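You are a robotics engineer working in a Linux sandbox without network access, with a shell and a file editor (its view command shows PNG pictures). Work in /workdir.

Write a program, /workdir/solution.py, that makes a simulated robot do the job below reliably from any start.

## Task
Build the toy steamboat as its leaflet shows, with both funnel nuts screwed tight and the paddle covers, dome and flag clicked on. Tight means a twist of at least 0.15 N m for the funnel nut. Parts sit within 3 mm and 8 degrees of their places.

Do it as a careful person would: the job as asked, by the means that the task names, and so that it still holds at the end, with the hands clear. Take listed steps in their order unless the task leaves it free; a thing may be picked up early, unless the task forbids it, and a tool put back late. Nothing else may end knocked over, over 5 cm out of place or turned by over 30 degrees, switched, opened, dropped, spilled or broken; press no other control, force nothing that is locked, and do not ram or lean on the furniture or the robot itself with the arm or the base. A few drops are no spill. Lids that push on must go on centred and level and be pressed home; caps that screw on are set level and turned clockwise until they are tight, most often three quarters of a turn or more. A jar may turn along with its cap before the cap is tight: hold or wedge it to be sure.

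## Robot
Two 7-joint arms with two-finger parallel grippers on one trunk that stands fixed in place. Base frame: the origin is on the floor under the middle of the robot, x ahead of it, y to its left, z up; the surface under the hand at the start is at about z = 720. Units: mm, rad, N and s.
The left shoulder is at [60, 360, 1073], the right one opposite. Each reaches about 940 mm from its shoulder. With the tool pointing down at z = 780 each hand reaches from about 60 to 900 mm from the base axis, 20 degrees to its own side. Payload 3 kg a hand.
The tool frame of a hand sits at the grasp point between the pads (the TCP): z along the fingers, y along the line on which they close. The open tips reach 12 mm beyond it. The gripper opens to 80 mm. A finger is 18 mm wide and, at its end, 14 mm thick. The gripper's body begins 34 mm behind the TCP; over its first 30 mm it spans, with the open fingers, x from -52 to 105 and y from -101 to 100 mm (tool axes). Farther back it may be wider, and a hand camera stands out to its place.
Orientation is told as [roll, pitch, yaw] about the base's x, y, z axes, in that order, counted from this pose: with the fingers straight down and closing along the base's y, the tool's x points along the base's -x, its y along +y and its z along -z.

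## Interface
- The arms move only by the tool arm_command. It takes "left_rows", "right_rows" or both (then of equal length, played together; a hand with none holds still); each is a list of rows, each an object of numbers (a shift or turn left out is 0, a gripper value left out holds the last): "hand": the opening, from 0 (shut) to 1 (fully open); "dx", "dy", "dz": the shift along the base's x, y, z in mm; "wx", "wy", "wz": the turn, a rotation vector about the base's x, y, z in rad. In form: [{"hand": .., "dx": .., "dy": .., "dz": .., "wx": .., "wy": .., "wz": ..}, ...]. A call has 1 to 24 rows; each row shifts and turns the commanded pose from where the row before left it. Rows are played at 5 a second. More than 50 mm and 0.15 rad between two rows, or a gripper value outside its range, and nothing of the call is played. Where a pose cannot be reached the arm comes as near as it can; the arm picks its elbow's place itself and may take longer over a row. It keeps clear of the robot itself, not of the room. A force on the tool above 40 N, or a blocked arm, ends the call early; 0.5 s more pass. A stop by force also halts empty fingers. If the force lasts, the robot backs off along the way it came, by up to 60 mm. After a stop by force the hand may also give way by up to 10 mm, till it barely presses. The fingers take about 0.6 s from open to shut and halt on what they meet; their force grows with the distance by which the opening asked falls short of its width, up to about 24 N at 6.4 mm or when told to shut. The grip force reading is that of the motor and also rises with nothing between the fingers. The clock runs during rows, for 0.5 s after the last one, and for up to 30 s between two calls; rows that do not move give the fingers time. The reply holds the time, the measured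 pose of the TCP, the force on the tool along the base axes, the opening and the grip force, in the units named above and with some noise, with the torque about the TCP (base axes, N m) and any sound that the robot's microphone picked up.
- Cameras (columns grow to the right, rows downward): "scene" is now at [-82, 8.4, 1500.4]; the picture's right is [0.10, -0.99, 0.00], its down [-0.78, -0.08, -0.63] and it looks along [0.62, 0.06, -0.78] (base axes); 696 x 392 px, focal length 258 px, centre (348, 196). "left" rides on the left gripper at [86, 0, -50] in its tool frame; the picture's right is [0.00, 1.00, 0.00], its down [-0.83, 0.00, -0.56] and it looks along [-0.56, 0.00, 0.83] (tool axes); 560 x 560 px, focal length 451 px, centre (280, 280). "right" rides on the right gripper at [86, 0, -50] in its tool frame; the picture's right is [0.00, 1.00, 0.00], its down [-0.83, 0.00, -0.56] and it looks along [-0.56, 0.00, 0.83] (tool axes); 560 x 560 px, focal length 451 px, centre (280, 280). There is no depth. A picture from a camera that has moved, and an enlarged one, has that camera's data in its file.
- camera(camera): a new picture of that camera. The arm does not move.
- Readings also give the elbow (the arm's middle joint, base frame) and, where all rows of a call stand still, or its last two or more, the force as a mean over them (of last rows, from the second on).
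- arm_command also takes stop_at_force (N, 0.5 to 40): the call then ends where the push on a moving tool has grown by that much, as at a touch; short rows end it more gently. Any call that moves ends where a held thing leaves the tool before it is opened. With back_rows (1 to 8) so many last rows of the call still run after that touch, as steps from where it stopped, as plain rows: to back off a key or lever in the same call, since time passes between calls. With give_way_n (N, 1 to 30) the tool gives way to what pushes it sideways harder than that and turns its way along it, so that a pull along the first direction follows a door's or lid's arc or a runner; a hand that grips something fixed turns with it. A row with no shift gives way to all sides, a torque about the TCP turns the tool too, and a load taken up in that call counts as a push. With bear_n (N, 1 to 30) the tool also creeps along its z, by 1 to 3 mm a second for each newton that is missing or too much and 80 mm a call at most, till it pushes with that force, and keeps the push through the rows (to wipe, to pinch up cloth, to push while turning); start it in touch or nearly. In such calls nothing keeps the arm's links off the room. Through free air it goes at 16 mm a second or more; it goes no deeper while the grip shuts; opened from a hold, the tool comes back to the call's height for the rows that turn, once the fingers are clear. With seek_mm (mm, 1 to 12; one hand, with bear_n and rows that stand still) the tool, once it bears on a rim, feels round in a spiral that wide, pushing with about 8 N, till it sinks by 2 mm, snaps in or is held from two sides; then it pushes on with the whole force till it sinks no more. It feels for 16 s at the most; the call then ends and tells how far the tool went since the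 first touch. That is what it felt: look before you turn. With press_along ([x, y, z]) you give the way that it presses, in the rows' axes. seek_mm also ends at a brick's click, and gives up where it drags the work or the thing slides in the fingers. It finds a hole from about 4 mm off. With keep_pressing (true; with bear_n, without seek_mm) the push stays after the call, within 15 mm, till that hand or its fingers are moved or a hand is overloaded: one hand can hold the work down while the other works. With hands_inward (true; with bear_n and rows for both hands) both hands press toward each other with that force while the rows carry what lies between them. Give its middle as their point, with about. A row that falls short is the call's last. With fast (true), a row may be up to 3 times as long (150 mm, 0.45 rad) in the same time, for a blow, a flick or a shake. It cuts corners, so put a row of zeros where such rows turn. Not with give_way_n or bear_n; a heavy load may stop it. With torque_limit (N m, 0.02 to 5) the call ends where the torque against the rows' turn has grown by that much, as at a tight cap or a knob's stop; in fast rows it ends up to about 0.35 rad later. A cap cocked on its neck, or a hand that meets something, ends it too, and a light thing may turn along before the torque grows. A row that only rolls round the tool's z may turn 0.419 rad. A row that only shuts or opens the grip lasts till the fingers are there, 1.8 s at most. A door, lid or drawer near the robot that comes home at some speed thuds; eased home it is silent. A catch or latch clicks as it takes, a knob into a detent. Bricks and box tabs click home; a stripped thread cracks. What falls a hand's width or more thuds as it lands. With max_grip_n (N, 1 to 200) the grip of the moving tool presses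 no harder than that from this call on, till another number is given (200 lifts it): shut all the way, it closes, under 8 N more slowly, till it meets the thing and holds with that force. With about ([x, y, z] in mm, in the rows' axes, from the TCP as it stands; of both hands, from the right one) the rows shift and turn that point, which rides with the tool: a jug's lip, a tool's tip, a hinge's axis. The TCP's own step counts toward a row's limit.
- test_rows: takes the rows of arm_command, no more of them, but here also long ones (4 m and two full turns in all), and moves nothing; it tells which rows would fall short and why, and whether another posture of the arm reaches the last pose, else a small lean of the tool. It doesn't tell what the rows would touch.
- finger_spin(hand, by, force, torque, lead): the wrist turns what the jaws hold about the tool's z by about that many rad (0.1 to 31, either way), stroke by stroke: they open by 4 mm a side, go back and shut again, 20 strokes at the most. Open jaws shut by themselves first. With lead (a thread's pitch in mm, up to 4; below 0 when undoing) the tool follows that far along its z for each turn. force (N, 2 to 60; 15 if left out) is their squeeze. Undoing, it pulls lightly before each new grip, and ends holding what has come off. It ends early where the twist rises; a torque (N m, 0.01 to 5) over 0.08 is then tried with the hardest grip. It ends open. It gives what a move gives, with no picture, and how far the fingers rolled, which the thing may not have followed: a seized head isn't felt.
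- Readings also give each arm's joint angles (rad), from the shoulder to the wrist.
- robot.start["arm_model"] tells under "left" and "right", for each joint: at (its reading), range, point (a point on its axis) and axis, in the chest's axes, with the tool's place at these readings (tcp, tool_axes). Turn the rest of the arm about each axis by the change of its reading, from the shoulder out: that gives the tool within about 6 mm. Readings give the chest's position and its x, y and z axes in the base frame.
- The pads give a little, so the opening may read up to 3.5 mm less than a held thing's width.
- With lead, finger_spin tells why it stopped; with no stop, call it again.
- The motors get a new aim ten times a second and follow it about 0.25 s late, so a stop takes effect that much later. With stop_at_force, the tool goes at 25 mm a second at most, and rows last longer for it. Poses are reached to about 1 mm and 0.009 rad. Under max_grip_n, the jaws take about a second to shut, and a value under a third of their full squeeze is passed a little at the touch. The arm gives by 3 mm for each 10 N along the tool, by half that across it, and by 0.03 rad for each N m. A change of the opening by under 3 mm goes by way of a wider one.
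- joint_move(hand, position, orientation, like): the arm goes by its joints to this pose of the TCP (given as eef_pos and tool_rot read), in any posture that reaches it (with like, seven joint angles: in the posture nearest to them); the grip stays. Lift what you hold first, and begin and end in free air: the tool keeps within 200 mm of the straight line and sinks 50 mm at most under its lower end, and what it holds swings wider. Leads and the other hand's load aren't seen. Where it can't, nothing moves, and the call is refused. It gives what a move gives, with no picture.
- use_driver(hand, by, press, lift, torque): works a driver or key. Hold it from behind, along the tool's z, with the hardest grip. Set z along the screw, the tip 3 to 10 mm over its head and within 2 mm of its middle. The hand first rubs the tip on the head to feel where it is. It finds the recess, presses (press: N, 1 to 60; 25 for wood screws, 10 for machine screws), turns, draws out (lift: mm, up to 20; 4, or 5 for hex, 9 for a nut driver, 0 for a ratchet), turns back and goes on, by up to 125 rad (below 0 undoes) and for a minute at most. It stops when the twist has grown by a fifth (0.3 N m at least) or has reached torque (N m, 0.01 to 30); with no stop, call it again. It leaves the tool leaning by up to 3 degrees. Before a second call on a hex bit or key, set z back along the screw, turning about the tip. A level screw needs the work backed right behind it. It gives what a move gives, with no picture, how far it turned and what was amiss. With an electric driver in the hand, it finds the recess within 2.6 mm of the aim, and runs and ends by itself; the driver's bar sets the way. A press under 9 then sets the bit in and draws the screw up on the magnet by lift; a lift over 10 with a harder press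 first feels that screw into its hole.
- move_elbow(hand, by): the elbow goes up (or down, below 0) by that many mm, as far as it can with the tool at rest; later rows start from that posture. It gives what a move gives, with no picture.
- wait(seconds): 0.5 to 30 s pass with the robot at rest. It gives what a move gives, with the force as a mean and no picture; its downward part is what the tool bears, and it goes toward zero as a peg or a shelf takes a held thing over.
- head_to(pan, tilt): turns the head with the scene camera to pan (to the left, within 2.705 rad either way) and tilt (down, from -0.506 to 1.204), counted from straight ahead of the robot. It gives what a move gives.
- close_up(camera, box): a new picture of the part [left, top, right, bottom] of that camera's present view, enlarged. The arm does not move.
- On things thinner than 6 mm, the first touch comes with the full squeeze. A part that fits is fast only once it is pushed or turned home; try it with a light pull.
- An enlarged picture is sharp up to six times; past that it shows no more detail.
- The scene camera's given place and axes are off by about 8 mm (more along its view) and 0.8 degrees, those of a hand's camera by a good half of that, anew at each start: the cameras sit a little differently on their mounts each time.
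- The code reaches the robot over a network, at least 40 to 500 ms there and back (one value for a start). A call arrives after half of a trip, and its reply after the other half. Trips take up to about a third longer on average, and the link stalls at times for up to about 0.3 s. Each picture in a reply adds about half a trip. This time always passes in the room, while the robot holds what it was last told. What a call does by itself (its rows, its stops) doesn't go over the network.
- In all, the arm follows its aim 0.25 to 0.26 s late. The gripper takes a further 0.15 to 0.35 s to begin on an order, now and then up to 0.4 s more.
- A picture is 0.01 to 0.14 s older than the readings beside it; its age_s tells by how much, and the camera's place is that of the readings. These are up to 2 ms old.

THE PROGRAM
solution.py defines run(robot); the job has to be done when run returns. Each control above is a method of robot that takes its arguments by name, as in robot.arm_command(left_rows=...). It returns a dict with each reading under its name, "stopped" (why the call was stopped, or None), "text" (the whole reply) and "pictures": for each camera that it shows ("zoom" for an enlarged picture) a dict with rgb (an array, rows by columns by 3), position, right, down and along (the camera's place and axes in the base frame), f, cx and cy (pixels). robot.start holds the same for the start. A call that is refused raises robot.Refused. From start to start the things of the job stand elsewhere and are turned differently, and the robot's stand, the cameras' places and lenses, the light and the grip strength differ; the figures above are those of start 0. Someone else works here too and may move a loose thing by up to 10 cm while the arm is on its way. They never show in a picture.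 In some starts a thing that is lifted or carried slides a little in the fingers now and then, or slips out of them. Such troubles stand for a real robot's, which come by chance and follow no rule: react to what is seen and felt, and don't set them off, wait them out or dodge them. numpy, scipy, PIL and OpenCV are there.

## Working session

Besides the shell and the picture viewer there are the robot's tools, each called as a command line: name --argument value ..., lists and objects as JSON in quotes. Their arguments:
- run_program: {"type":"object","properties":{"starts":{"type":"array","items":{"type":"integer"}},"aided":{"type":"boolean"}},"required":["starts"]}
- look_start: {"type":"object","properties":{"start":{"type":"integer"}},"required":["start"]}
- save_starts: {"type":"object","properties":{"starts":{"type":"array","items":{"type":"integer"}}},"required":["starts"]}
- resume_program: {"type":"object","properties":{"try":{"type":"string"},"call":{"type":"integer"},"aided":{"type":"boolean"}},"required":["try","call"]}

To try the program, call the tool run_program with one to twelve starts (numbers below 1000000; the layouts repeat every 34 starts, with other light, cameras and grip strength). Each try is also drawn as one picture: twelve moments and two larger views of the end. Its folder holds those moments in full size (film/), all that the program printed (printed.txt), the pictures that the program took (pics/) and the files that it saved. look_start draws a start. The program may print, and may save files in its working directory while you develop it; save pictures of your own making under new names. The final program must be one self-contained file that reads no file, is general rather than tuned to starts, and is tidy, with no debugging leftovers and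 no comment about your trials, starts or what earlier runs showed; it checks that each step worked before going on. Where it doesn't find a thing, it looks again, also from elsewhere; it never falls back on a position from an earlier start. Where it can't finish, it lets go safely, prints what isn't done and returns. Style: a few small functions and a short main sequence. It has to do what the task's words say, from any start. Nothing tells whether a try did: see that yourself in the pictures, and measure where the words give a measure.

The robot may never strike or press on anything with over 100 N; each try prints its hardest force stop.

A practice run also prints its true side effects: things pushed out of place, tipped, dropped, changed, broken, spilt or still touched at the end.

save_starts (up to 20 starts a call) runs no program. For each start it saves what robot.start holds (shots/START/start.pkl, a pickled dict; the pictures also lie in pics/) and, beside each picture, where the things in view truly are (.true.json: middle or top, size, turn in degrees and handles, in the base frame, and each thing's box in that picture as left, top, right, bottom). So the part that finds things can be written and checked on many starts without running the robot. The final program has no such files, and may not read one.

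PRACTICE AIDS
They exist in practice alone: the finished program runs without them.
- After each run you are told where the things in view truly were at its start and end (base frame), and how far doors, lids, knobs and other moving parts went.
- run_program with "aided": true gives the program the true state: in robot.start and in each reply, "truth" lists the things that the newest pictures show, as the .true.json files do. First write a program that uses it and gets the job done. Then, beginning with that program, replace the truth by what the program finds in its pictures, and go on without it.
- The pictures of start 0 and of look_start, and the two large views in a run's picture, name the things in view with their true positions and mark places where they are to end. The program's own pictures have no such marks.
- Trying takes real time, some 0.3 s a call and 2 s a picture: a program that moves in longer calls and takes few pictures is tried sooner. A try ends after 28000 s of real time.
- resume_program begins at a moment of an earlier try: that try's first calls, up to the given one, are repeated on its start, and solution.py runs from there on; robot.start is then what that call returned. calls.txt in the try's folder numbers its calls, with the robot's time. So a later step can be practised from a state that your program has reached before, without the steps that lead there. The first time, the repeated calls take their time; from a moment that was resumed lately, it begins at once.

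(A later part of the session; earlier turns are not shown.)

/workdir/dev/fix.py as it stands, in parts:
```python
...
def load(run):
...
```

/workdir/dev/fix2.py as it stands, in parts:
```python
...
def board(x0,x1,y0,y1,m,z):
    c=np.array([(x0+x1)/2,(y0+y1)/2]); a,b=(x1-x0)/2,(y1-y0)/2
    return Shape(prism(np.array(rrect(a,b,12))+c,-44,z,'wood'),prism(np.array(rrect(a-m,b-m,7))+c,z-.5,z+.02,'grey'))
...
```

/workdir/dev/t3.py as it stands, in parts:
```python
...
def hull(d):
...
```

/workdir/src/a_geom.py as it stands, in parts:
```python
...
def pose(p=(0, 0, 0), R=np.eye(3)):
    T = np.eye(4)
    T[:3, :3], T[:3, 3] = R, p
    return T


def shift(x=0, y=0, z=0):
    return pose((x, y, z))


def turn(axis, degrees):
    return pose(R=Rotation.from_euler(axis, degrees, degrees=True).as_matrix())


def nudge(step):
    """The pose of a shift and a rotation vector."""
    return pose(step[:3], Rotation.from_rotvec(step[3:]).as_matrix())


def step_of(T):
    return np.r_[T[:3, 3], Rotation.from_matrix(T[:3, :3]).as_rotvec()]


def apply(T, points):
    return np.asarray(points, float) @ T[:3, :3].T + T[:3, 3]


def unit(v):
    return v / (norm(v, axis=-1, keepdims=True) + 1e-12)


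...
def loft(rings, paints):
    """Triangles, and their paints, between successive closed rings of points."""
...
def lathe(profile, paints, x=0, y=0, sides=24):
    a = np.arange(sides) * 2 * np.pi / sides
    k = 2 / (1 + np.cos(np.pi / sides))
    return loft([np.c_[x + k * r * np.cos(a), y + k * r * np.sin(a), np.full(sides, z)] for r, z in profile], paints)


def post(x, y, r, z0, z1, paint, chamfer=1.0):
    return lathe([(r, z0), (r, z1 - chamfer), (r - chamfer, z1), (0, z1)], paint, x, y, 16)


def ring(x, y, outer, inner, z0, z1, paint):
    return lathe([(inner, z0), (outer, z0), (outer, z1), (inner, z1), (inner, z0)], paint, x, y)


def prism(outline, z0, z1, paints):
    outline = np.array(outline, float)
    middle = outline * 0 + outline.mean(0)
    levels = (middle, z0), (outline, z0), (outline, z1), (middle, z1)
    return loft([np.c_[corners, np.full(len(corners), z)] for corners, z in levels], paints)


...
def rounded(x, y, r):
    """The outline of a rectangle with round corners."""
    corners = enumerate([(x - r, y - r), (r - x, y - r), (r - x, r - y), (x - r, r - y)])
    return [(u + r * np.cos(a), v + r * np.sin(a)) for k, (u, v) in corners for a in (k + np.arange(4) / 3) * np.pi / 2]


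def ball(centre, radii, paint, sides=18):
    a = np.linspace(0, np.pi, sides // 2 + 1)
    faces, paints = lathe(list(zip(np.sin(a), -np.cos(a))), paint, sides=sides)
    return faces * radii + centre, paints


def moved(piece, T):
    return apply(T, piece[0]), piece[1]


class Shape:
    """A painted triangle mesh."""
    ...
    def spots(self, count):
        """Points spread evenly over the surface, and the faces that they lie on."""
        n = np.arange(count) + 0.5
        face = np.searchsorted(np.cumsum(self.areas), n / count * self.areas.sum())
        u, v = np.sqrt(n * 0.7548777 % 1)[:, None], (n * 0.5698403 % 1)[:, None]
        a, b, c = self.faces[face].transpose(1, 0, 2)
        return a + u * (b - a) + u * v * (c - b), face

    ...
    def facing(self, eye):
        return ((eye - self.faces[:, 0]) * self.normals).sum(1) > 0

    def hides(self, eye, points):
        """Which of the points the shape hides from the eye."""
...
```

View /workdir/m.png

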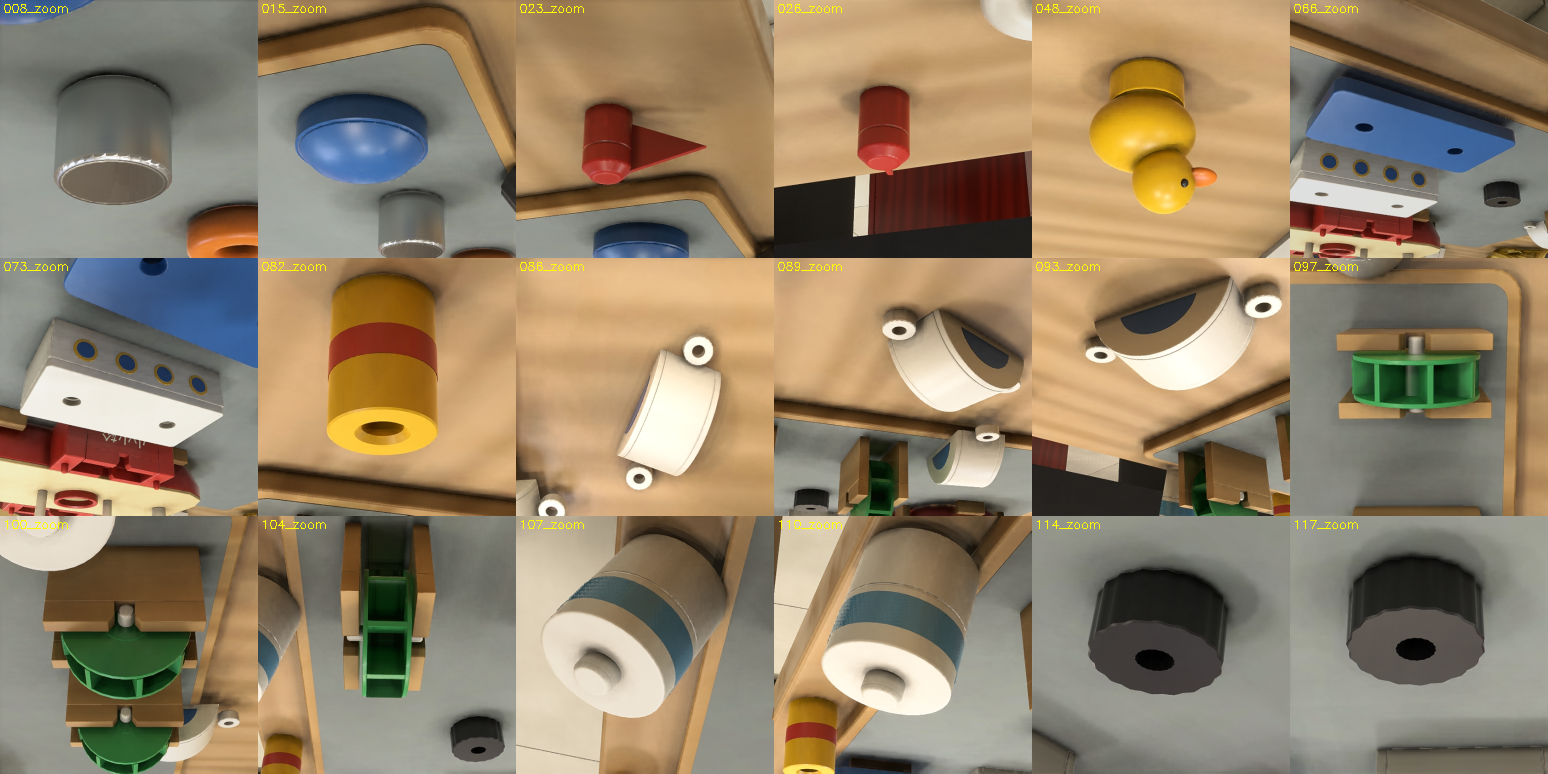

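```bash
cd /workdir && cat > src/b_kit.py <<'E'
# ---------------------------------------------------------------- the kit

ON_EDGE = turn("x", 90)
TABLE, BOARD = -44.0, -35.0
BOARD_SPAN = (-253, 325, -249, 91)
WHEEL_STANDS = [(-210, -128), (-210, -208)]
# Level surfaces that a part can rest on above the table: x0, x1, y0, y1, z.
FLOORS = [(*BOARD_SPAN, BOARD), (-104, 150, -50, 50, 0), (150, 185, -22, 22, 0), (-8, 80, -239, -195, -27)]
FLOORS += [(x - 28, x + 28, y - 9, y + 9, -29) for x, y in WHEEL_STANDS]


def hull_shape():
    half = [(-106.7, 22), (-98.6, 40), (-79.7, 50), (95.5, 50), (135, 43), (170.5, 26.8), (195, 4.9)]
    pieces = [prism([(x, -y) for x, y in half] + half[::-1], -1.5, 0, "deck"),
              ring(0, 0, 18, 14.4, 0, 5.5, "red"), ring(132, 0, 15, 11.4, 0, 5.5, "red"),
              ring(173, 0, 10, 6.6, 0, 13.6, "red"), post(-82, 0, 6.4, 0, 36, "white"), post(83, 0, 7.2, 0, 20, "white")]
    for side in (1, -1):
        walls = [(42, 50.1, 81.8, -28), (42, 50.1, 81.8, 0), (28.2, 56.7, 75.9, 0), (28.2, 56.7, 75.9, -28)]
        rings = [np.array([(-x, a, z), (x, a, z), (x, b, z), (-x, b, z)]) * [side, side, 1] for x, a, b, z in walls]
        pieces += [loft(rings, "red"), post(29 * side, 0, 3.9, 0, 82, "white")]
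        pieces += [post(x, 66 * side, 2.5, 0, 8, "red", 0.7) for x in (-36, 36)]
    return pieces


def board_shape():
    x0, x1, y0, y1 = BOARD_SPAN
    middle, x, y = np.array([x0 + x1, y0 + y1]) / 2, (x1 - x0) / 2, (y1 - y0) / 2
    pieces = [prism(rounded(x, y, 12) + middle, TABLE, BOARD, "wood"),
              prism(rounded(x - 5, y - 5, 7) + middle, BOARD - 0.5, BOARD + 0.02, "grey"),
              ring(286, 52, 10, 6.6, BOARD, -23, "wood"), post(286, -3, 3.8, BOARD, -24, "wood")]
    for (x, y), side in product(WHEEL_STANDS, (1, -1)):
        pieces.append(box(x - 28, x + 28, *sorted((y + 9.4 * side, y + 15.5 * side)), BOARD, 0.5, "wood"))
    return pieces


def wheel_shape():
    discs = [lathe([(0, z), (24, z), (24, z + 1.6), (0, z + 1.6)], "green", sides=32) for z in (-8, 6.4)]
    return Shape(*discs, lathe([(0, -14), (2.5, -14), (2.5, 14), (0, 14)], "steel", sides=10))


def cover_shape():
    def arch(radius, height, half_width, paint):
        start = np.arcsin(1 - height / radius)
        a = np.linspace(start, np.pi - start, 13)
        outline = np.c_[radius * np.cos(a), radius * (np.sin(a) - 1) + height]
        return moved(prism(outline, -half_width, half_width, paint), ON_EDGE)
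    return Shape(arch(30.2, 23.6, 15.5, "white"), *[ring(x, 0, 6.7, 2.9, 0, 5.5, "white") for x in (-36, 36)])


def slab_shape(x, y, corner, height, paint):
    """A slab with a hole for each stud."""
    holes = [lathe([(0, -0.02), (4.7, -0.02), (4.7, height + 0.02), (0, height + 0.02)], "black", u, 0, 16)
             for u in (-29, 29)]
    return Shape(prism(rounded(x, y, corner), 0, height, paint), *holes)


def buoy_shape(paint):
    a = np.linspace(0, 2 * np.pi, 13) + np.pi / 12
    r, z = (np.sign(u) * abs(u) ** 0.48 for u in (np.sin(a), -np.cos(a)))
    return Shape(lathe(list(zip(12.43 + 5.17 * r, 5.5 + 5.5 * z)), paint))


HULL, FIXTURES = Shape(*hull_shape()), Shape(*hull_shape(), *board_shape())
LEAFLET = Shape(moved(box(-212, 212, 0, 2, 0, 300, "white"), turn("x", -30)))
SHAPES = dict(
    wheel=wheel_shape(),
    ballast=Shape(lathe([(0, 0), (13.5, 0), (13.5, 21.1), (12.6, 22), (0, 22)], "steel")),
    cover=cover_shape(),
    cabin=slab_shape(50, 26, 2, 27.5, "white"),
    roof=slab_shape(53.75, 27.85, 5.7, 7.8, "blue"),
    funnel=Shape(lathe([(4.55, 0), (11.9, 0), (11.9, 12.5), (11.9, 20), (11.9, 33.3), (6, 33.3), (4.55, 31.8), (4.55, 0)],
                       ["yellow", "yellow", "red"] + ["yellow"] * 4)),
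    nut=Shape(ring(0, 0, 14.8, 4.3, 0, 14, "black")),
    house=Shape(lathe([(0, 0), (19, 0), (19, 26), (19, 35.5), (19, 42), (6, 42), (6, 47), (5, 48), (0, 48)],
                      ["white", "white", "teal"] + ["white"] * 5)),
    duck=Shape(lathe([(0, 0), (10.8, 0), (10.8, 10), (0, 10)], "yellow"), ball((-1, 0, 18), (15, 12.6, 11), "yellow"),
               ball((5, 0, 33), (8.8, 8.8, 8.8), "yellow"), ball((14.3, 0, 32), (5.2, 4.7, 1.9), "orange", 10)),
    mast=Shape(lathe([(0, 0), (5.85, 0), (5.85, 66), (3.8, 66), (3.8, 77), (2.8, 78), (0, 78)], "brown", sides=16)),
    dome=Shape(lathe([(0, 0), (21, 0), (21, 10)] + [(20.5 * np.cos(a), 10 + 8 * np.sin(a))
                                                    for a in np.linspace(0, np.pi / 2, 6)], "blue", sides=32)),
    flag=Shape(lathe([(0, 0), (7.9, 0), (7.9, 20), (4.7, 23), (0, 23)], "red", sides=16),
               moved(prism([(-31.7, 12.3), (-6, 3.2), (-6, 21)], -0.75, 0.75, "red"), ON_EDGE)),
    **{paint: buoy_shape(paint) for paint in ("orange", "white", "purple")})


def floor_under(points):
    z = np.full(len(points), TABLE)
    for x0, x1, y0, y1, level in FLOORS:
        z[(points[:, 0] > x0) & (points[:, 0] < x1) & (points[:, 1] > y0) & (points[:, 1] < y1)] = level
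    return z


E
cat > src/c_see.py <<'E'
# ---------------------------------------------------------------- seeing

class Camera:
    """One camera, with the corrections that make its pictures agree with the hull."""

    def __init__(self, robot, name, frame):
        self.robot, self.name = robot, name
        self.frame, self.mount, self.lens, self.tint = frame, np.eye(4), 1.0, np.ones(3)

    def look(self):
        return View(self, self.robot.camera(camera=self.name)["pictures"][self.name])

    def close_up(self, view, points):
        """An enlarged picture of the part of the view that holds these points."""
        pixels = np.clip(view.pixel(points), 0, view.size)
        corners = [float(u) for u in (*pixels.min(0), *pixels.max(0))]
        return View(self, self.robot.close_up(camera=self.name, box=corners)["pictures"]["zoom"])

    def calibrate(self, views, shape, reaches):
        """Fits the hull's place, the camera's mount and its lens; returns the share of edges that agree."""
        sigma = np.r_[[50] * 3, [0.2] * 3, [6] * 3, [0.012] * 3, 0.004]
        for reach in reaches:
            rows = []
            for view in views:
                points, pixels, across = view.outline(shape, np.eye(4), 700)
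                own, push, seen = view.jacobian(np.eye(4), points, across)
                J = np.c_[own, -push, -np.cross(seen, push), ((pixels - view.centre) * across).sum(1)]
                rows.append(view.evidence(J, points, pixels, across, reach))
            step, support = align(rows, reach, np.r_[np.zeros(6), step_of(self.mount), self.lens - 1], sigma)
            self.frame, self.mount = self.frame @ nudge(step[:6]), self.mount @ nudge(step[6:12])
            self.lens *= 1 + step[12]
        return support

    def balance(self, views):
        """Sets the white balance by the grey board."""
        grid = np.array(list(product(range(-230, 310, 15), range(-230, 80, 15), [BOARD])))
        grid = grid[floor_under(grid) == BOARD]
        colour = np.median(np.concatenate([sample(v.rgb, v.pixel(grid[v.sees(grid)])) for v in views]), 0)
        self.tint = colour.mean() / colour


def sample(image, pixels):
    """The image's values at these pixels, and zero outside of it."""
    values = cv2.remap(image, pixels.reshape(-1, pixels.shape[-2], 2).astype(np.float32), None, cv2.INTER_LINEAR)
    return values.reshape(pixels.shape[:-1] + image.shape[2:])


class View:
    """A picture; blockers are the shapes, with their poses, that may hide things in it."""

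    def __init__(self, camera, picture):
        axes = np.array([picture["right"], picture["down"], picture["along"]]).T
        self.camera, self.told = camera, pose(picture["position"], Rotation.from_matrix(axes).as_matrix())
        self.told_f, self.centre = picture["f"], np.array([picture["cx"], picture["cy"]]) - 0.5
        self.rgb, self.size = picture["rgb"], np.array(picture["rgb"].shape[1::-1])
        self.blockers, self.maps = [], {}

    @property
    def T(self):
        return inv(self.camera.frame) @ self.told @ self.camera.mount

    @property
    def f(self):
        return self.told_f * self.camera.lens

    def eye(self, T=np.eye(4)):
        return (inv(T) @ self.T)[:3, 3]

    def pixel(self, points):
        q = apply(inv(self.T), points)
        return q[..., :2] / np.maximum(q[..., 2:], 1) * self.f + self.centre

    def ground(self, pixels, z):
        """Where the rays of these pixels meet the level z."""
        rays = np.insert((np.asarray(pixels) - self.centre) / self.f, 2, 1, axis=-1) @ self.T[:3, :3].T
        return self.eye() + rays * (z - self.eye()[2]) / np.minimum(rays[..., 2:], -1e-3)

    def scale(self, points):
        """Pixels to the mm."""
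        return self.f / np.maximum(apply(inv(self.T), points)[..., 2], 10)

    def sees(self, points):
        pixels = self.pixel(points)
        seen = ((pixels > 2) & (pixels < self.size - 3)).all(1)
        for shape, T in self.blockers:
            rays, middle = unit(points - self.eye()), apply(T, shape.middle) - self.eye()
            near = seen & (norm(np.cross(rays, middle), axis=1) < shape.radius)
            if near.any():
                seen[near] = ~shape.hides(self.eye(T), apply(inv(T), points[near]))
        return seen

    def outline(self, shape, T, count):
        """The shape's edge points that this view shows, their pixels and the directions across them."""
        points, ways = shape.outline(self.eye(T), count)
        seen = self.sees(apply(T, points))
        points, ways = points[seen], ways[seen]
        pixels = self.pixel(apply(T, points))
        return points, pixels, unit(self.pixel(apply(T, points + 0.1 * ways)) - pixels)[:, ::-1] * [1, -1]

    def jacobian(self, T, points, across):
        """Pixel shifts across the edges for small moves of a thing in its own frame, and along the camera's axes."""
        M = inv(self.T) @ T
        seen = apply(M, points)
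        push = np.c_[across, -(across * seen[:, :2]).sum(1) / seen[:, 2]] * self.f / seen[:, 2:]
        own = push @ M[:3, :3]
        return np.c_[own, np.cross(points, own)], push, seen

    @cached_property
    def slopes(self):
        image = cv2.GaussianBlur(np.sqrt(self.rgb.astype(np.float32) * 255), (0, 0), 1.2)
        return [cv2.Sobel(image, -1, 1 - k, k, scale=0.15) for k in (0, 1)]

    def contrast(self, pixels, across):
        """How strong the picture's edges are across these directions, and how clean (0 to 1)."""
        gx, gy = (sample(slope, pixels) for slope in self.slopes)
        nx, ny = across[..., :1].astype(np.float32), across[..., 1:].astype(np.float32)
        power = norm(gx * nx + gy * ny, axis=-1)
        clean = np.maximum(power - 1.5 * norm(gx * ny - gy * nx, axis=-1), 0) ** 2
        return power, clean / (clean + 4)

    def evidence(self, J, points, pixels, across, reach):
        """For each edge point, in mm: its row of J, the offsets of the best picture edges, their strengths, a pixel."""
        size = 1 / self.scale(points)[:, None]
        if not len(points):
            return J, np.zeros((0, 4)), np.zeros((0, 4)), size
        steps = np.arange(-(span := int(max(2.5 * reach / np.median(size), 2)) + 2), span + 1)
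        power, clean = self.contrast(pixels[:, None] + steps[:, None] * across[:, None], across[:, None])
        a, b, c = power[:, :-2], power[:, 1:-1], power[:, 2:]
        strength = clean[:, 1:-1] * ((b > a) & (b >= c))
        offset = steps[1:-1] + np.clip((c - a) / (2 * (2 * b - a - c) + 1e-6), -1, 1)
        best = np.argsort(-strength, 1)[:, :4]
        return J * size, np.take_along_axis(offset, best, 1) * size, np.take_along_axis(strength, best, 1), size


def align(rows, reach, drift, sigma):
    """The step that lays edge points on the picture edges near them, and the share of them that then agree.

    The parameters are held to where they began (drift is how far they have come) by their standard deviations.
    """
    J, offset, strength, size = (np.concatenate(column) for column in zip(*rows))
    step = np.zeros(len(drift))
    if len(J) < 10:
        return step, 0.0
    hold = (np.median(size) / sigma) ** 2 * len(J) / 50
    for width in np.geomspace(reach, reach / 2.5, 6):
        gap = offset - (J @ step)[:, None]
        near = strength * np.exp(-0.5 * (gap / np.maximum(width, 0.7 * size)) ** 2)
        total = near.sum(1) + 1e-9
        weight, gap = total / (total + 0.25), (near * gap).sum(1) / total
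        step += np.linalg.solve((J.T * weight) @ J + np.diag(hold), J.T @ (weight * gap) - hold * (drift + step))
    return step, weight.mean()


def fit(view, shape, T, reaches=(3, 2, 1.2, 0.7, 0.4), sigma=(3, 3, 3, 0.15, 0.15, 0.15)):
    """Moves a shape from pose T on to the picture's edges; returns its pose and the share of edges that agree."""
    start, centre = T, pose(shape.middle)
    for reach in reaches:
        points, pixels, across = view.outline(shape, T, 200)
        J = view.jacobian(T @ centre, points - shape.middle, across)[0]
        rows = [view.evidence(J, apply(T, points), pixels, across, reach)]
        step, support = align(rows, reach, step_of(inv(start @ centre) @ T @ centre), np.array(sigma))
        T = T @ centre @ nudge(step) @ inv(centre)
    return T, support


E
cat > dev/lib.py <<'E'
import glob,pickle,sys,json,time
exec(''.join(open(f).read() for f in sorted(glob.glob('/workdir/src/*.py'))))
np.set_printoptions(suppress=True,precision=2,linewidth=200)
def draw(v,items,count=900,crop=None,size=None,col=(0,255,0),text=None):
    im=v.rgb[:,:,::-1].copy(); U=[v.outline(sh,T,count)[1] for sh,T in items]; U=np.concatenate(U+[np.zeros((0,2))]); k=1; o=np.zeros(2)
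    if crop and len(U):
        c=(U.max(0)+U.min(0))/2; h=(U.max(0)-U.min(0)).max()/2*crop; o=c-h; k=size/(2*h)
        im=cv2.warpAffine(im,np.array([[k,0,-k*o[0]],[0,k,-k*o[1]]]),(size,size),flags=cv2.INTER_CUBIC)
    for u in (U-o)*k: cv2.circle(im,tuple(np.round(u*8).astype(int)),5,col,-1,cv2.LINE_AA,3)
    if text: cv2.putText(im,text,(2,11),0,.4,(0,0,0),3); cv2.putText(im,text,(2,11),0,.4,(0,255,255),1)
    return im
def mont(ims,cols,out='/workdir/m.png',scale=1):
    h=max(i.shape[0] for i in ims); w=max(i.shape[1] for i in ims)
    M=np.zeros((-(-len(ims)//cols)*h,cols*w,3),np.uint8)
    for k,i in enumerate(ims):
        r,c=divmod(k,cols); M[r*h:r*h+i.shape[0],c*w:c*w+i.shape[1]]=i
    cv2.imwrite(out,M if scale==1 else cv2.resize(M,None,fx=scale,fy=scale,interpolation=cv2.INTER_AREA))
RUNS=sorted(glob.glob('/workdir/runs/010_*'))+sorted(glob.glob('/workdir/runs/008_*'))
I4=np.eye(4)
E
cat > dev/s1.py <<'E'
exec(open('/workdir/dev/lib.py').read())
# calibrate the scene camera by brute force start, then measure the board
out={}
for run in RUNS:
    L=pickle.load(open(run+'/log.pkl','rb')); O=L[-1]['O']; best=None
    for dx,dy in product((-16,0,16),(-12,12)):
        cam=Camera(None,'scene',pose(O+[dx,dy,0])@turn('z',-90)); V=[View(cam,l['pic']) for l in L[:-1] if l['tag']=='tile']
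        s=cam.calibrate(V,FIXTURES,(10,7,5,3,2,1.2))
        if best is None or s>best[0]: best=s,cam,V
    s,cam,V=best; s=cam.calibrate(V,FIXTURES,(2,1.2,1)); cam.balance(V)
    print(run[-10:],round(s,2),cam.frame[:3,3]-O,step_of(cam.mount)*[1,1,1,1e3,1e3,1e3],round(cam.lens,4),cam.tint)
    out[run]=(cam.frame,cam.mount,cam.lens,cam.tint)
pickle.dump(out,open('/tmp/scenecal.pkl','wb'))
mont([draw(v,[(FIXTURES,I4)],2500) for v in V],2)
E
time python dev/s1.py
```

```text
10_start34 0.56 [-0.54  9.24 -0.94] [ 0.  0. -0. -0.  0.  0.] 1.0004 [1.05 0.97 0.99]
10_start35 0.57 [-12.75  16.91   9.58] [ 0.  0.  0. -0.  0.  0.] 1.0008 [0.97 0.99 1.04]
10_start36 0.57 [-3.96  0.8   5.56] [ 0.  0. -0. -0.  0.  0.] 1.0005 [1.01 0.98 1.01]
10_start37 0.6 [14.    5.78 -2.14] [ 0.  0. -0. -0.  0.  0.] 0.9999 [0.97 0.98 1.05]
10_start38 0.6 [-2.88  1.84 -6.8 ] [ 0. -0. -0. -0.  0.  0.] 1.0007 [0.97 0.97 1.07]
10_start39 0.58 [ 13.23 -14.85   6.95] [ 0.  0.  0. -0.  0. -0.] 1.0007 [0.97 0.98 1.06]
10_start41 0.58 [1.76 3.58 9.31] [ 0.  0.  0. -0.  0.  0.] 1.0008 [1.01 0.97 1.02]
10_start42 0.6 [-8.23  5.45 -6.11] [ 0. -0.  0.  0.  0.  0.] 1.0008 [1.01 0.98 1.01]
10_start43 0.59 [ 7.12 12.91 -8.67] [ 0.  0.  0. -0.  0. -0.] 1.0001 [0.97 0.98 1.05]
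10_start45 0.58 [-5.39 -1.9  -7.03] [ 0.  0. -0. -0.  0. -0.] 1.0001 [1.03 0.97 1.  ]
08_start10 0.61 [-9.33 -7.27 -7.39] [ 0. -0. -0. -0.  0.  0.] 1.0002 [0.99 0.98 1.03]
08_start14 0.59 [-12.35  -9.83   8.82] [-0. -0.  0.  0.  0.  0.] 0.9998 [1.02 0.97 1.02]
08_start19 0.59 [-1.15  8.58  6.56] [ 0. -0.  0.  0. -0. -0.] 1.0003 [0.99 0.99 1.02]
008_start6 0.6 [-5.69 -3.78  0.15] [-0.  0. -0. -0. -0. -0.] 1.0003 [1.03 0.96 1.01]
real	0m46.825s
user	1m30.302s
sys	0m0.474s
```

View /workdir/m.png

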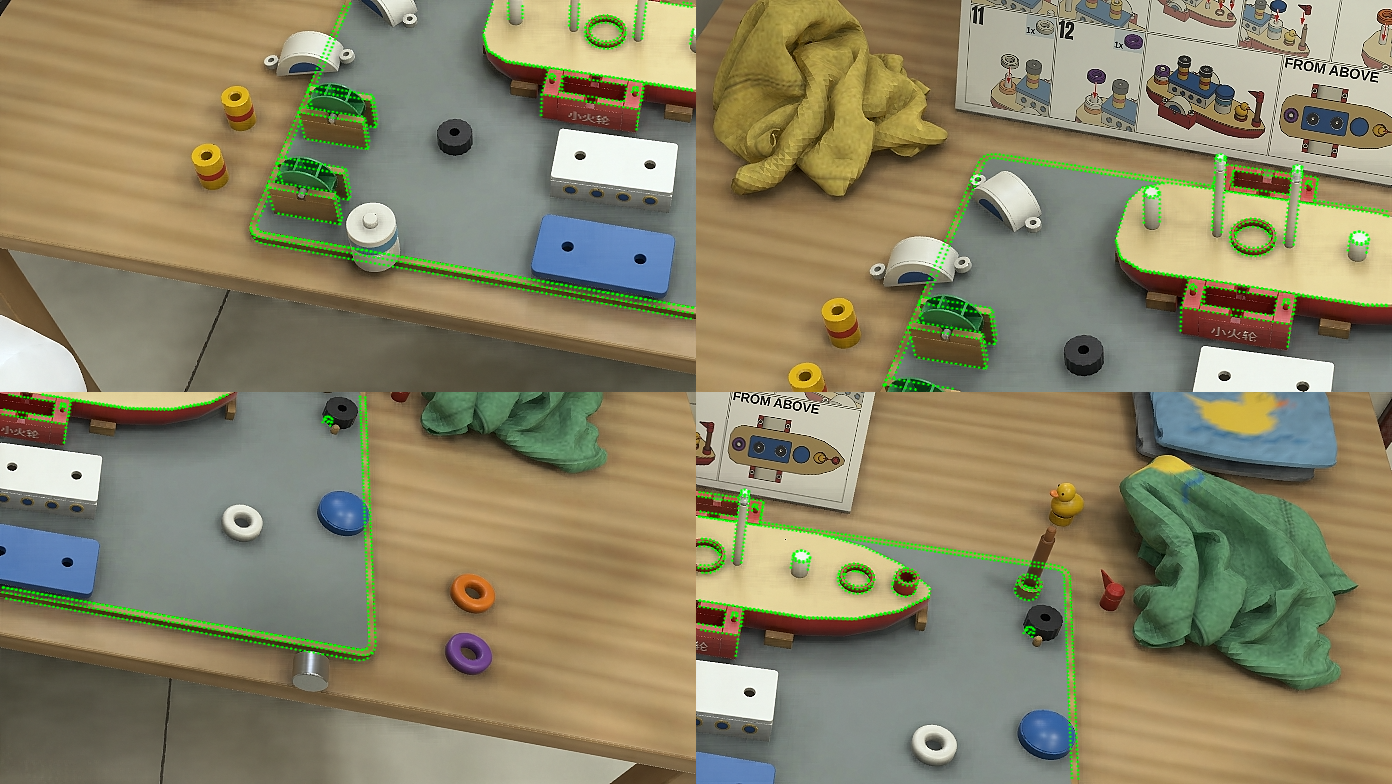

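```bash
cd /workdir && cat >> dev/lib.py <<'E'
def gfit(build,x,views,reaches=(3,1.5,.8,.5),count=500):
    x=np.array(x,float)
    for reach in reaches:
        sh,T=build(x); rows=[]; P=[build(x+e*1e-2) for e in np.eye(len(x))]
        for v in views:
            pts,uv,ac=v.outline(sh,T,count)
            if len(pts)<5: continue
            a,b=sh.ends[:,0],sh.ends[:,1]; w=b-a
            t=np.clip(((pts[:,None]-a)*w).sum(2)/(w*w).sum(1),0,1); d=norm(a+t[...,None]*w-pts[:,None],axis=2); k=d.argmin(1); t=t[np.arange(len(k)),k][:,None]
            base=v.pixel(apply(T,a[k]+t*w[k]))
            J=np.stack([((v.pixel(apply(T2,s2.ends[k,0]*(1-t)+t*s2.ends[k,1]))-base)*ac).sum(1)/1e-2 for s2,T2 in P],1)
            rows.append(v.evidence(J,apply(T,pts),uv,ac,reach))
        st,q=align(rows,reach,np.zeros(len(x)),np.full(len(x),10.)); x+=st
    return x,q
def scene(run,tags=('tile',)):
    L=pickle.load(open(run+'/log.pkl','rb')); cam=Camera(None,'scene',None)
    cam.frame,cam.mount,cam.lens,cam.tint=pickle.load(open('/tmp/scenecal.pkl','rb'))[run]
    return cam,[View(cam,l['pic']) for l in L[:-1] if l['tag'] in tags],L[-1]
E
cat > dev/s2.py <<'E'
exec(open('/workdir/dev/lib.py').read())
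V=sum((scene(r)[1] for r in RUNS),[])
for v in V: v.blockers=[(HULL,I4)]
def board(x0,x1,y0,y1,m,z):
    c=np.array([(x0+x1)/2,(y0+y1)/2]); a,b=(x1-x0)/2,(y1-y0)/2
    return Shape(prism(np.array(rounded(a,b,12))+c,-44,z,'wood'),prism(np.array(rounded(a-m,b-m,7))+c,z-.5,z+.02,'grey'))
print(gfit(lambda x:(board(*x),I4),[-253,325,-249,91,5,-35],V,(3,2,1,.7),1000))
print(gfit(lambda x:(Shape(post(x[0],x[1],x[2],-35,x[3],'wood')),I4),[296,-13,3.5,-27],V,(3,2,1,.7),40))
print(gfit(lambda x:(Shape(ring(x[0],x[1],10,6.6,-35,x[2],'wood')),I4),[286,52,-23],V,(3,2,1,.7),100))
# colours by truth
names={'ballast weight':'ballast','steamboat cabin':'cabin','cabin roof':'roof','steamboat funnel':'funnel','paddle wheel':'wheel','steamboat wheelhouse':'house','steamboat mast':'mast','orange lifebuoy':'orange','white lifebuoy':'white','purple lifebuoy':'purple','duck captain':'duck','funnel nut':'nut','paddle cover':'cover'}
import collections
C=collections.defaultdict(list)
def collect(v,sh,T,tag):
    p,f=sh.spots(400); ok=sh.facing(v.eye(T))[f]&~sh.hides(v.eye(T),p)&v.sees(apply(T,p))&((unit(v.eye(T)-p)*sh.normals[f]).sum(1)>.35)
    if ok.sum()<20: return
    c=sample(v.rgb,v.pixel(apply(T,p[ok])))*v.camera.tint; up=(sh.normals[f[ok]]@T[:3,:3].T)[:,2]>.6
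    for pa,u,cc in zip(sh.paints[f[ok]],up,c): C[(pa,tag,'top' if u else 'side')].append(cc)
for r in RUNS:
    cam,V,info=scene(r); O=info['O']
    for v in V:
        collect(v,FIXTURES,I4,'fix')
        for t in info['truth']:
            k=names[t['name']]
            if t['tilt'] or (r.endswith('19') and k in('house','duck')): continue
            c=np.array(t['centre'])-O; sh=SHAPES[k]
            T=pose((-c[1],c[0],c[2]))@turn('z',t['yaw']+90)@(ON_EDGE if k=='wheel' else I4)@pose(-sh.middle)
            if not v.sees(T[None,:3,3])[0]: continue
            T,q=fit(v,sh,T,(2,1.2,1),(2,2,1,.05,.05,.05))
            if q>.4: collect(v,sh,T,k)
for k in sorted(C):
    c=np.array(C[k],np.float32); h=cv2.cvtColor(c[None]/255,cv2.COLOR_RGB2HSV)[0]; h[:,0]=(h[:,0]+40)%360-40
    if len(c)>100: print(*k,len(c),'H',np.percentile(h[:,0],[10,50,90]).round(),'S',np.percentile(h[:,1],[10,50,90]),'V',np.percentile(h[:,2],[10,50,90]))
E
export OMP_NUM_THREADS=1; time python dev/s2.py
```

```text
(array([-253.9 ,  325.36, -248.78,   92.01,    5.55,  -35.76]), np.float64(0.6254929133199258))
(array([293.56,  -9.7 ,   3.97, -32.1 ]), np.float64(0.49456463219707797))
(array([286.35,  50.82, -23.67]), np.float64(0.4685053448101867))
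black nut side 2237 H [ 15.  69. 279.] S [0.03 0.08 0.44] V [0.03 0.11 0.19]
black nut top 3143 H [-13. 259. 300.] S [0.04 0.07 0.11] V [0.19 0.27 0.39]
blue roof side 371 H [219. 222. 226.] S [0.29 0.46 0.59] V [0.26 0.33 0.41]
blue roof top 2646 H [218. 220. 221.] S [0.47 0.51 0.57] V [0.62 0.74 0.83]
brown mast side 1738 H [23. 25. 32.] S [0.47 0.62 0.69] V [0.26 0.35 0.46]
brown mast top 163 H [22. 24. 26.] S [0.52 0.58 0.67] V [0.38 0.48 0.63]
deck fix top 216 H [34. 36. 42.] S [0.26 0.33 0.35] V [0.79 0.92 0.99]
grey fix top 1512 H [ 18. 159. 254.] S [0.01 0.02 0.49] V [0.37 0.53 0.69]
orange orange side 1030 H [22. 24. 25.] S [0.71 0.85 0.92] V [0.33 0.49 0.71]
orange orange top 1795 H [22. 24. 27.] S [0.62 0.74 0.82] V [0.74 0.89 0.98]
purple purple side 975 H [276. 282. 300.] S [0.39 0.5  0.57] V [0.19 0.28 0.43]
purple purple top 1731 H [277. 279. 283.] S [0.4  0.48 0.52] V [0.47 0.58 0.7 ]
red funnel side 615 H [ 5. 12. 23.] S [0.7  0.79 0.89] V [0.34 0.44 0.54]
steel ballast side 1120 H [ 28.  31. 213.] S [0.01 0.12 0.47] V [0.26 0.35 0.53]
steel ballast top 1136 H [  1.  30. 287.] S [0.05 0.08 0.16] V [0.42 0.59 0.82]
teal house side 385 H [199. 203. 206.] S [0.23 0.39 0.46] V [0.35 0.42 0.48]
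white cabin side 852 H [ 8. 26. 38.] S [0.05 0.11 0.31] V [0.29 0.45 0.63]
white cabin top 1889 H [-27.  16. 236.] S [0.03 0.06 0.09] V [0.76 0.96 1.03]
white cover side 1705 H [ 21.  30. 218.] S [0.09 0.16 0.51] V [0.24 0.49 0.76]
white cover top 2176 H [ 9. 20. 30.] S [0.04 0.08 0.12] V [0.74 0.89 0.97]
white house side 1375 H [24. 30. 41.] S [0.06 0.14 0.21] V [0.4  0.53 0.65]
white house top 1143 H [-3. 13. 25.] S [0.02 0.06 0.09] V [0.75 0.94 0.99]
white white side 1079 H [22. 28. 31.] S [0.09 0.13 0.3 ] V [0.31 0.48 0.72]
white white top 2033 H [-7. 16. 31.] S [0.03 0.07 0.1 ] V [0.78 0.92 1.02]
wood fix side 108 H [ 30.  32. 122.] S [0.51 0.62 0.72] V [0.27 0.33 0.42]
wood fix top 1774 H [  4. 182. 276.] S [0.01 0.02 0.49] V [0.34 0.53 0.71]
yellow duck side 906 H [37. 40. 43.] S [0.75 0.86 0.91] V [0.37 0.55 0.77]
yellow duck top 663 H [39. 42. 44.] S [0.66 0.81 0.88] V [0.65 0.82 0.95]
yellow funnel side 2499 H [35. 40. 42.] S [0.73 0.84 0.98] V [0.35 0.52 0.67]
yellow funnel top 1453 H [41. 43. 46.] S [0.61 0.8  0.88] V [0.73 0.89 0.97]
real	0m16.971s
user	0m15.655s
sys	0m1.083s
```

```bash
cd /workdir && python - <<'E'
s=open('src/b_kit.py').read()
s=s.replace("BOARD_SPAN = (-253, 325, -249, 91)","BOARD_SPAN = (-254, 325.5, -249, 92)").replace("rounded(x - 5, y - 5, 7)","rounded(x - 5.5, y - 5.5, 7)")
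s=s.replace('post(286, -3, 3.8, BOARD, -24, "wood")','post(294, -11, 3.8, BOARD, -28, "wood")')
a=s.index('HULL, FIXTURES'); b=s.index('def floor_under')
s=s[:a]+'''@dataclass(eq=False)
class Kind:
    """A sort of thing. It looks the same at `spins` turns about its z (0: at all), and upside down if it flips."""
    name: str
    paint: str
    shape: Shape
    spins: int = 0
    flips: bool = False


HULL = Kind("hull", "deck", Shape(*hull_shape()), spins=1)
FIXTURES = Shape(*hull_shape(), *board_shape())
LEAFLET = Kind("leaflet", "paper", Shape(moved(box(-212, 212, 0, 2, 0, 300, "paper"), turn("x", -30))), spins=1)
CABIN = Kind("cabin", "white", slab_shape(50, 26, 2, 27.5, "white"), spins=2)
ROOF = Kind("roof", "blue", slab_shape(53.75, 27.85, 5.7, 7.8, "blue"), spins=2, flips=True)
HOUSE = Kind("wheelhouse", "white", Shape(lathe(
    [(0, 0), (19, 0), (19, 26), (19, 35.5), (19, 42), (6, 42), (6, 47), (5, 48), (0, 48)],
    ["white", "white", "teal"] + ["white"] * 5)))
COVER = Kind("paddle cover", "white", cover_shape(), spins=2)
WHEEL = Kind("paddle wheel", "green", wheel_shape(), flips=True)
DOME = Kind("dome", "blue", Shape(lathe(
    [(0, 0), (21, 0), (21, 10)] + [(20.5 * np.cos(a), 10 + 8 * np.sin(a)) for a in np.linspace(0, np.pi / 2, 6)],
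    "blue", sides=32)))
FUNNEL = Kind("funnel", "yellow", Shape(lathe(
    [(4.55, 0), (11.9, 0), (11.9, 12.5), (11.9, 20), (11.9, 33.3), (6, 33.3), (4.55, 31.8), (4.55, 0)],
    ["yellow", "yellow", "red"] + ["yellow"] * 4)), flips=True)
DUCK = Kind("duck", "yellow", Shape(
    lathe([(0, 0), (10.8, 0), (10.8, 10), (0, 10)], "yellow"), ball((-1, 0, 18), (15, 12.6, 11), "yellow"),
    ball((5, 0, 33), (8.8, 8.8, 8.8), "yellow"), ball((14.3, 0, 32), (5.2, 4.7, 1.9), "orange", 10)), spins=1)
NUT = Kind("funnel nut", "black", Shape(ring(0, 0, 14.8, 4.3, 0, 14, "black")), flips=True)
BUOYS = [Kind(paint + " lifebuoy", paint, buoy_shape(paint), flips=True) for paint in ("orange", "white", "purple")]
FLAG = Kind("flag", "red", Shape(
    lathe([(0, 0), (7.9, 0), (7.9, 20), (4.7, 23), (0, 23)], "red", sides=16),
    moved(prism([(-31.7, 12.3), (-6, 3.2), (-6, 21)], -0.75, 0.75, "red"), ON_EDGE)), spins=1)
MAST = Kind("mast", "brown", Shape(lathe(
    [(0, 0), (5.85, 0), (5.85, 66), (3.8, 66), (3.8, 77), (2.8, 78), (0, 78)], "brown", sides=16)))
BALLAST = Kind("ballast", "steel", Shape(lathe([(0, 0), (13.5, 0), (13.5, 21.1), (12.6, 22), (0, 22)], "steel")),
               flips=True)
# The plainest things come first, so that they are not taken for later ones.
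SEARCH_ORDER = [CABIN, ROOF, HOUSE, COVER, WHEEL, DOME, FUNNEL, DUCK, NUT, *BUOYS, FLAG, MAST, BALLAST]

# Hue and its spread in degrees, then the ranges of saturation and of brightness.
PAINTS = dict(yellow=(42, 7, 0.62, 1, 0.25, 2), orange=(22, 6, 0.62, 1, 0.3, 2), brown=(23, 6, 0.52, 0.8, 0.12, 0.52),
              red=(2, 13, 0.48, 1, 0.12, 2), green=(135, 30, 0.3, 1, 0.05, 2), blue=(220, 10, 0.3, 1, 0.15, 2),
              teal=(200, 12, 0.2, 1, 0.15, 2), purple=(282, 22, 0.28, 1, 0.1, 2), black=(0, 180, 0, 0.45, 0, 0.36),
              white=(0, 180, 0, 0.17, 0.72, 2), paper=(0, 180, 0, 0.2, 0.6, 2), steel=(0, 180, 0, 0.32, 0.22, 2),
              deck=(38, 9, 0.22, 0.42, 0.72, 2))


'''+s[b:]
open('src/b_kit.py','w').write(s)
s=open('src/c_see.py').read()
s=s.replace('''    def contrast(self''','''    @cached_property
    def colours(self):
        image = cv2.GaussianBlur(self.rgb, (0, 0), 0.8) * (self.camera.tint / 255).astype(np.float32)
        return cv2.split(cv2.cvtColor(image, cv2.COLOR_RGB2HSV))

    def likeness(self, paint):
        """How like the paint each pixel is, from 0 to 1."""
        if paint not in self.maps:
            (h, s, v), (hue, spread, s0, s1, v0, v1) = self.colours, PAINTS[paint]
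            misses = [(abs((h - hue + 180) % 360 - 180) - spread) / 4, (s0 - s) / 0.08, (s - s1) / 0.08,
                      (v0 - v) / 0.08, (v - v1) / 0.08]
            self.maps[paint] = np.clip(1 - np.max(misses, 0), 0, 1)
        return self.maps[paint]

    def contrast(self''')
s+='''def score(view, kind, T, shifts=np.zeros((1, 2))):
    """How well the picture shows the thing at pose T, for each of some shifts in pixels."""
    shape, eye = kind.shape, view.eye(T)
    points, faces = shape.spots(160)
    normals, paints = shape.normals[faces], shape.paints[faces]
    # White walls take the colour of their surroundings.
    seen = ((unit(eye - points) * normals).sum(1) > 0.2) & ((paints != "white") | (normals @ T[2, :3] > 0.5))
    seen[seen] = ~shape.hides(eye, points[seen])
    whole = seen.sum()
    seen[seen] = view.sees(apply(T, points[seen]))
    _, rim, across = view.outline(shape, T, 70)
    if len(rim) < 10 or seen.sum() < max(3, 0.3 * whole):
        return np.zeros(len(shifts))
    inside = view.pixel(apply(T, points)) + shifts[:, None]
    colour = sum(sample(view.likeness(paint), inside[:, seen & (paints == paint)]).sum(1)
                 for paint in set(paints[seen])) / seen.sum()
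    corners, ways = view.pixel(apply(T, shape.corners)), np.c_[np.cos(np.arange(19) / 3), np.sin(np.arange(19) / 3)]
    halo = corners[(corners @ ways.T).argmax(0)] + ways * 3 * view.scale(T[:3, 3])
    spill = sample(view.likeness(kind.paint), halo + shifts[:, None]).mean(1) * (kind.paint != "steel")
    edges = view.contrast(rim + shifts[:, None], across)[1].mean(1)
    return colour * (1 - spill) * (0.3 + edges) / 1.3 * (seen.sum() / whole) ** 0.25


def seeds(view, kind):
    """Patches of the kind's paint and size, as (strength, view, pixel)."""
    patch = view.likeness(kind.paint)
    if kind.paint == "steel":
        patch = patch * np.minimum(norm(np.dstack(view.slopes), axis=2) / 6, 1)
    size = 0.17 * np.sqrt(kind.shape.areas.sum()) * view.scale(view.ground(view.size / 2, BOARD))
    small = cv2.resize(patch, None, fx=(k := min(1, 3 / size)), fy=k, interpolation=cv2.INTER_AREA)
    blob = cv2.GaussianBlur(small, (0, 0), size * k) - cv2.GaussianBlur(small, (0, 0), 2 * size * k)
    rows, columns = np.nonzero((blob == cv2.dilate(blob, np.ones((7, 7)))) & (blob > 0.03))
    pixels = (np.c_[columns, rows] + 0.5) / k - 0.5
    places = view.ground(pixels, BOARD + 10)
    good = view.sees(places) & (abs(places[:, :2] - [30, 0]) < [520, 320]).all(1)
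    margin = np.minimum(pixels, view.size - pixels).min(1) / (3 * size)
    return [(s, view, p) for s, p in zip((blob[rows, columns] * np.minimum(margin, 1))[good], pixels[good])]


def attitudes(kind):
    """The ways that a loose part may lie: upright, upside down, leaning and on its side."""
    spins = range(0, 360 // kind.spins, 30) if kind.spins else [0]
    level = [turn("xz", (tilt, spin)) for tilt in [0, 180][:2 - kind.flips] for spin in spins]
    rolls = range(0, 360 // kind.spins, 45) if kind.spins else [0]
    leaning = [turn("zxz", (roll, 25, way)) for roll in rolls for way in range(0, 360, 90)]
    return level + leaning + [turn("zxz", (roll, 90, way)) for roll in rolls for way in range(0, 360 >> kind.flips, 30)]


def rest(view, shape, attitude, pixel):
    """The pose of a shape that lies on the floor with its middle at the pixel."""
    middle = attitude[:3, :3] @ shape.middle
    height = middle[2] - (shape.corners @ attitude[2, :3]).min()
    for level in sorted({TABLE, *(floor[4] for floor in FLOORS)}, reverse=True):
        place = view.ground(pixel, level + height)
        if floor_under(place[None])[0] >= level:
            return pose(place - middle, attitude[:3, :3])


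def recognise(view, kind, poses, tries=3):
    """Slides the poses over the picture and fits the best of them; returns the best score and pose."""
    shape, found = kind.shape, []
    for T in poses:
        middle = apply(T, shape.middle)
        shifts = np.array(list(product(np.linspace(-0.6, 0.6, 11), repeat=2))) * shape.radius * view.scale(middle)
        scores = score(view, kind, T, shifts)
        found.append((scores.max(), pose(view.ground(view.pixel(middle) + shifts[scores.argmax()], middle[2]) - middle) @ T))
    found.sort(key=lambda f: -f[0])
    reaches, fitted = np.geomspace(shape.radius / 7, 0.6, 5), [(0, None)]
    for first, T in found[:tries]:
        if first > max(0.15, 0.75 * found[0][0]):
            T, support = fit(view, shape, T, reaches, [shape.radius / 4] * 3 + [0.25] * 3)
            fitted.append((score(view, kind, T)[0] * np.sqrt(support), T))
    return max(fitted, key=lambda f: f[0])


def search(views, kind, tries=8):
    """Where the views seem to show a part of this kind, as (score, pose), the likeliest first."""
    patches = sorted((seed for view in views for seed in seeds(view, kind)), key=lambda seed: -seed[0])
    tried, found = [], []
    for strength, view, pixel in patches:
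        place = view.ground(pixel, BOARD + 10)
        if len(tried) < tries and strength > patches[0][0] / 4 and all(norm(place - p) > 15 for p in tried):
            tried.append(place)
            found.append(recognise(view, kind, [rest(view, kind.shape, A, pixel) for A in attitudes(kind)]))
    return sorted((f for f in found if f[1] is not None), key=lambda f: -f[0])


'''
open('src/c_see.py','w').write(s)
E
cat > dev/s3.py <<'E'
exec(open('/workdir/dev/lib.py').read())
# hull and leaflet from the first zoom
ims=[]
for run in RUNS[:10]:
    t=time.time()
    cam,V,info=scene(run,('hull',)); true=cam.frame
    cam=Camera(None,'scene',pose((600,0,764))@turn('z',-90)); v=V[0]; v.camera=cam
    res=[]
    for _,_,px in sorted(seeds(v,HULL),key=lambda s:-s[0])[:3]:
        res.append(recognise(v,HULL,[pose(v.ground(px,0))@turn('z',a)@shift(-40) for a in range(0,360,12)]))
    s,T=max(res,key=lambda r:r[0]); cam.frame=cam.frame@T
    e=step_of(inv(true)@cam.frame)
    q=cam.calibrate([v],FIXTURES,(6,4,3,2,1.2)); cam.balance([v]); v=View(cam,dict(rgb=v.rgb,f=v.told_f,cx=v.centre[0]+.5,cy=v.centre[1]+.5,position=v.told[:3,3],right=v.told[:3,0],down=v.told[:3,1],along=v.told[:3,2]))
    sl,TL=recognise(v,LEAFLET,[shift(30,135,TABLE)@turn('z',a) for a in range(-20,21,4)])
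    print(run[-7:],[round(r[0],2) for r in res],e,round(q,2),step_of(inv(true)@cam.frame),'leaf',round(sl,2),step_of(TL) if TL is not None else None,round(time.time()-t,1))
    ims.append(draw(v,[(FIXTURES,I4)]+([(LEAFLET.shape,TL)] if TL is not None else []),500))
mont(ims[:6],3,scale=.7)
E
export OMP_NUM_THREADS=1; time python dev/s3.py
```

```text
start34 [np.float64(0.05), np.float64(0.67), 0] [ 0.47 -2.03  2.16  0.01 -0.   -0.  ] 0.55 [-0.07  0.54 -0.87  0.   -0.   -0.  ] leaf 0.38 [-19.64 135.78 -43.22  -0.08  -0.12  -0.15] 1.6
start35 [np.float64(0.67), np.float64(0.67), 0] [ 0.45 -1.91  2.    0.   -0.   -0.  ] 0.58 [-0.17 -0.09 -0.33  0.   -0.   -0.  ] leaf 0.39 [ 44.83 181.19 -70.92  -0.03  -0.01   0.04] 1.7
start36 [np.float64(0.56)] [ 0.33 -2.19  2.07  0.   -0.   -0.  ] 0.55 [-0.01 -0.05 -0.72 -0.    0.    0.  ] leaf 0.15 [ 23.02   7.71 155.42  -0.59  -0.56  -0.34] 0.7
start37 [np.float64(0.58), 0, 0] [ 0.54 -1.15  1.14  0.   -0.   -0.  ] 0.58 [ 0.04  0.51 -1.02  0.   -0.   -0.  ] leaf 0.46 [  9.92 142.69 -12.46  -0.06  -0.11  -0.35] 1.5
start38 [np.float64(0.64), 0, 0] [ 0.6  -2.75  3.06  0.01  0.   -0.  ] 0.59 [ 0.07  0.25 -0.68  0.   -0.   -0.  ] leaf 0.33 [111.   150.94 -51.    -0.17   0.08   0.13] 1.4
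start39 [np.float64(0.62), 0, 0] [ 0.44 -1.33  1.33  0.01 -0.   -0.  ] 0.59 [ 0.17  0.16 -0.69  0.   -0.   -0.  ] leaf 0.38 [111.91 199.73 -82.79   0.08   0.01   0.19] 1.6
start41 [np.float64(0.66), 0, 0] [ 0.43 -1.42  1.53  0.   -0.   -0.  ] 0.57 [-0.01 -0.74  0.3   0.    0.    0.  ] leaf 0.39 [-44.25 194.03 -76.89   0.12  -0.01  -0.15] 1.4
start42 [np.float64(0.61), 0, 0] [ 0.47 -1.99  2.26  0.   -0.   -0.  ] 0.56 [-0.   -0.68  0.31  0.   -0.    0.  ] leaf 0.38 [-14.9  176.   -72.5   -0.07   0.     0.07] 1.4
start43 [np.float64(0.54), 0, 0] [ 0.38 -2.03  2.06  0.01  0.    0.  ] 0.56 [-0.24  0.86 -1.45  0.   -0.   -0.  ] leaf 0.23 [122.79 170.22 -74.84  -0.02   0.1    0.17] 1.4
start45 [np.float64(0.11), np.float64(0.07), np.float64(0.71)] [ 0.77 -2.27  2.1  -0.   -0.    0.  ] 0.57 [-0.15  0.42 -1.07  0.   -0.   -0.  ] leaf 0.37 [-74.9  165.09 -59.31  -0.04  -0.04  -0.07] 1.7
real	0m16.428s
user	0m15.777s
sys	0m0.340s
```

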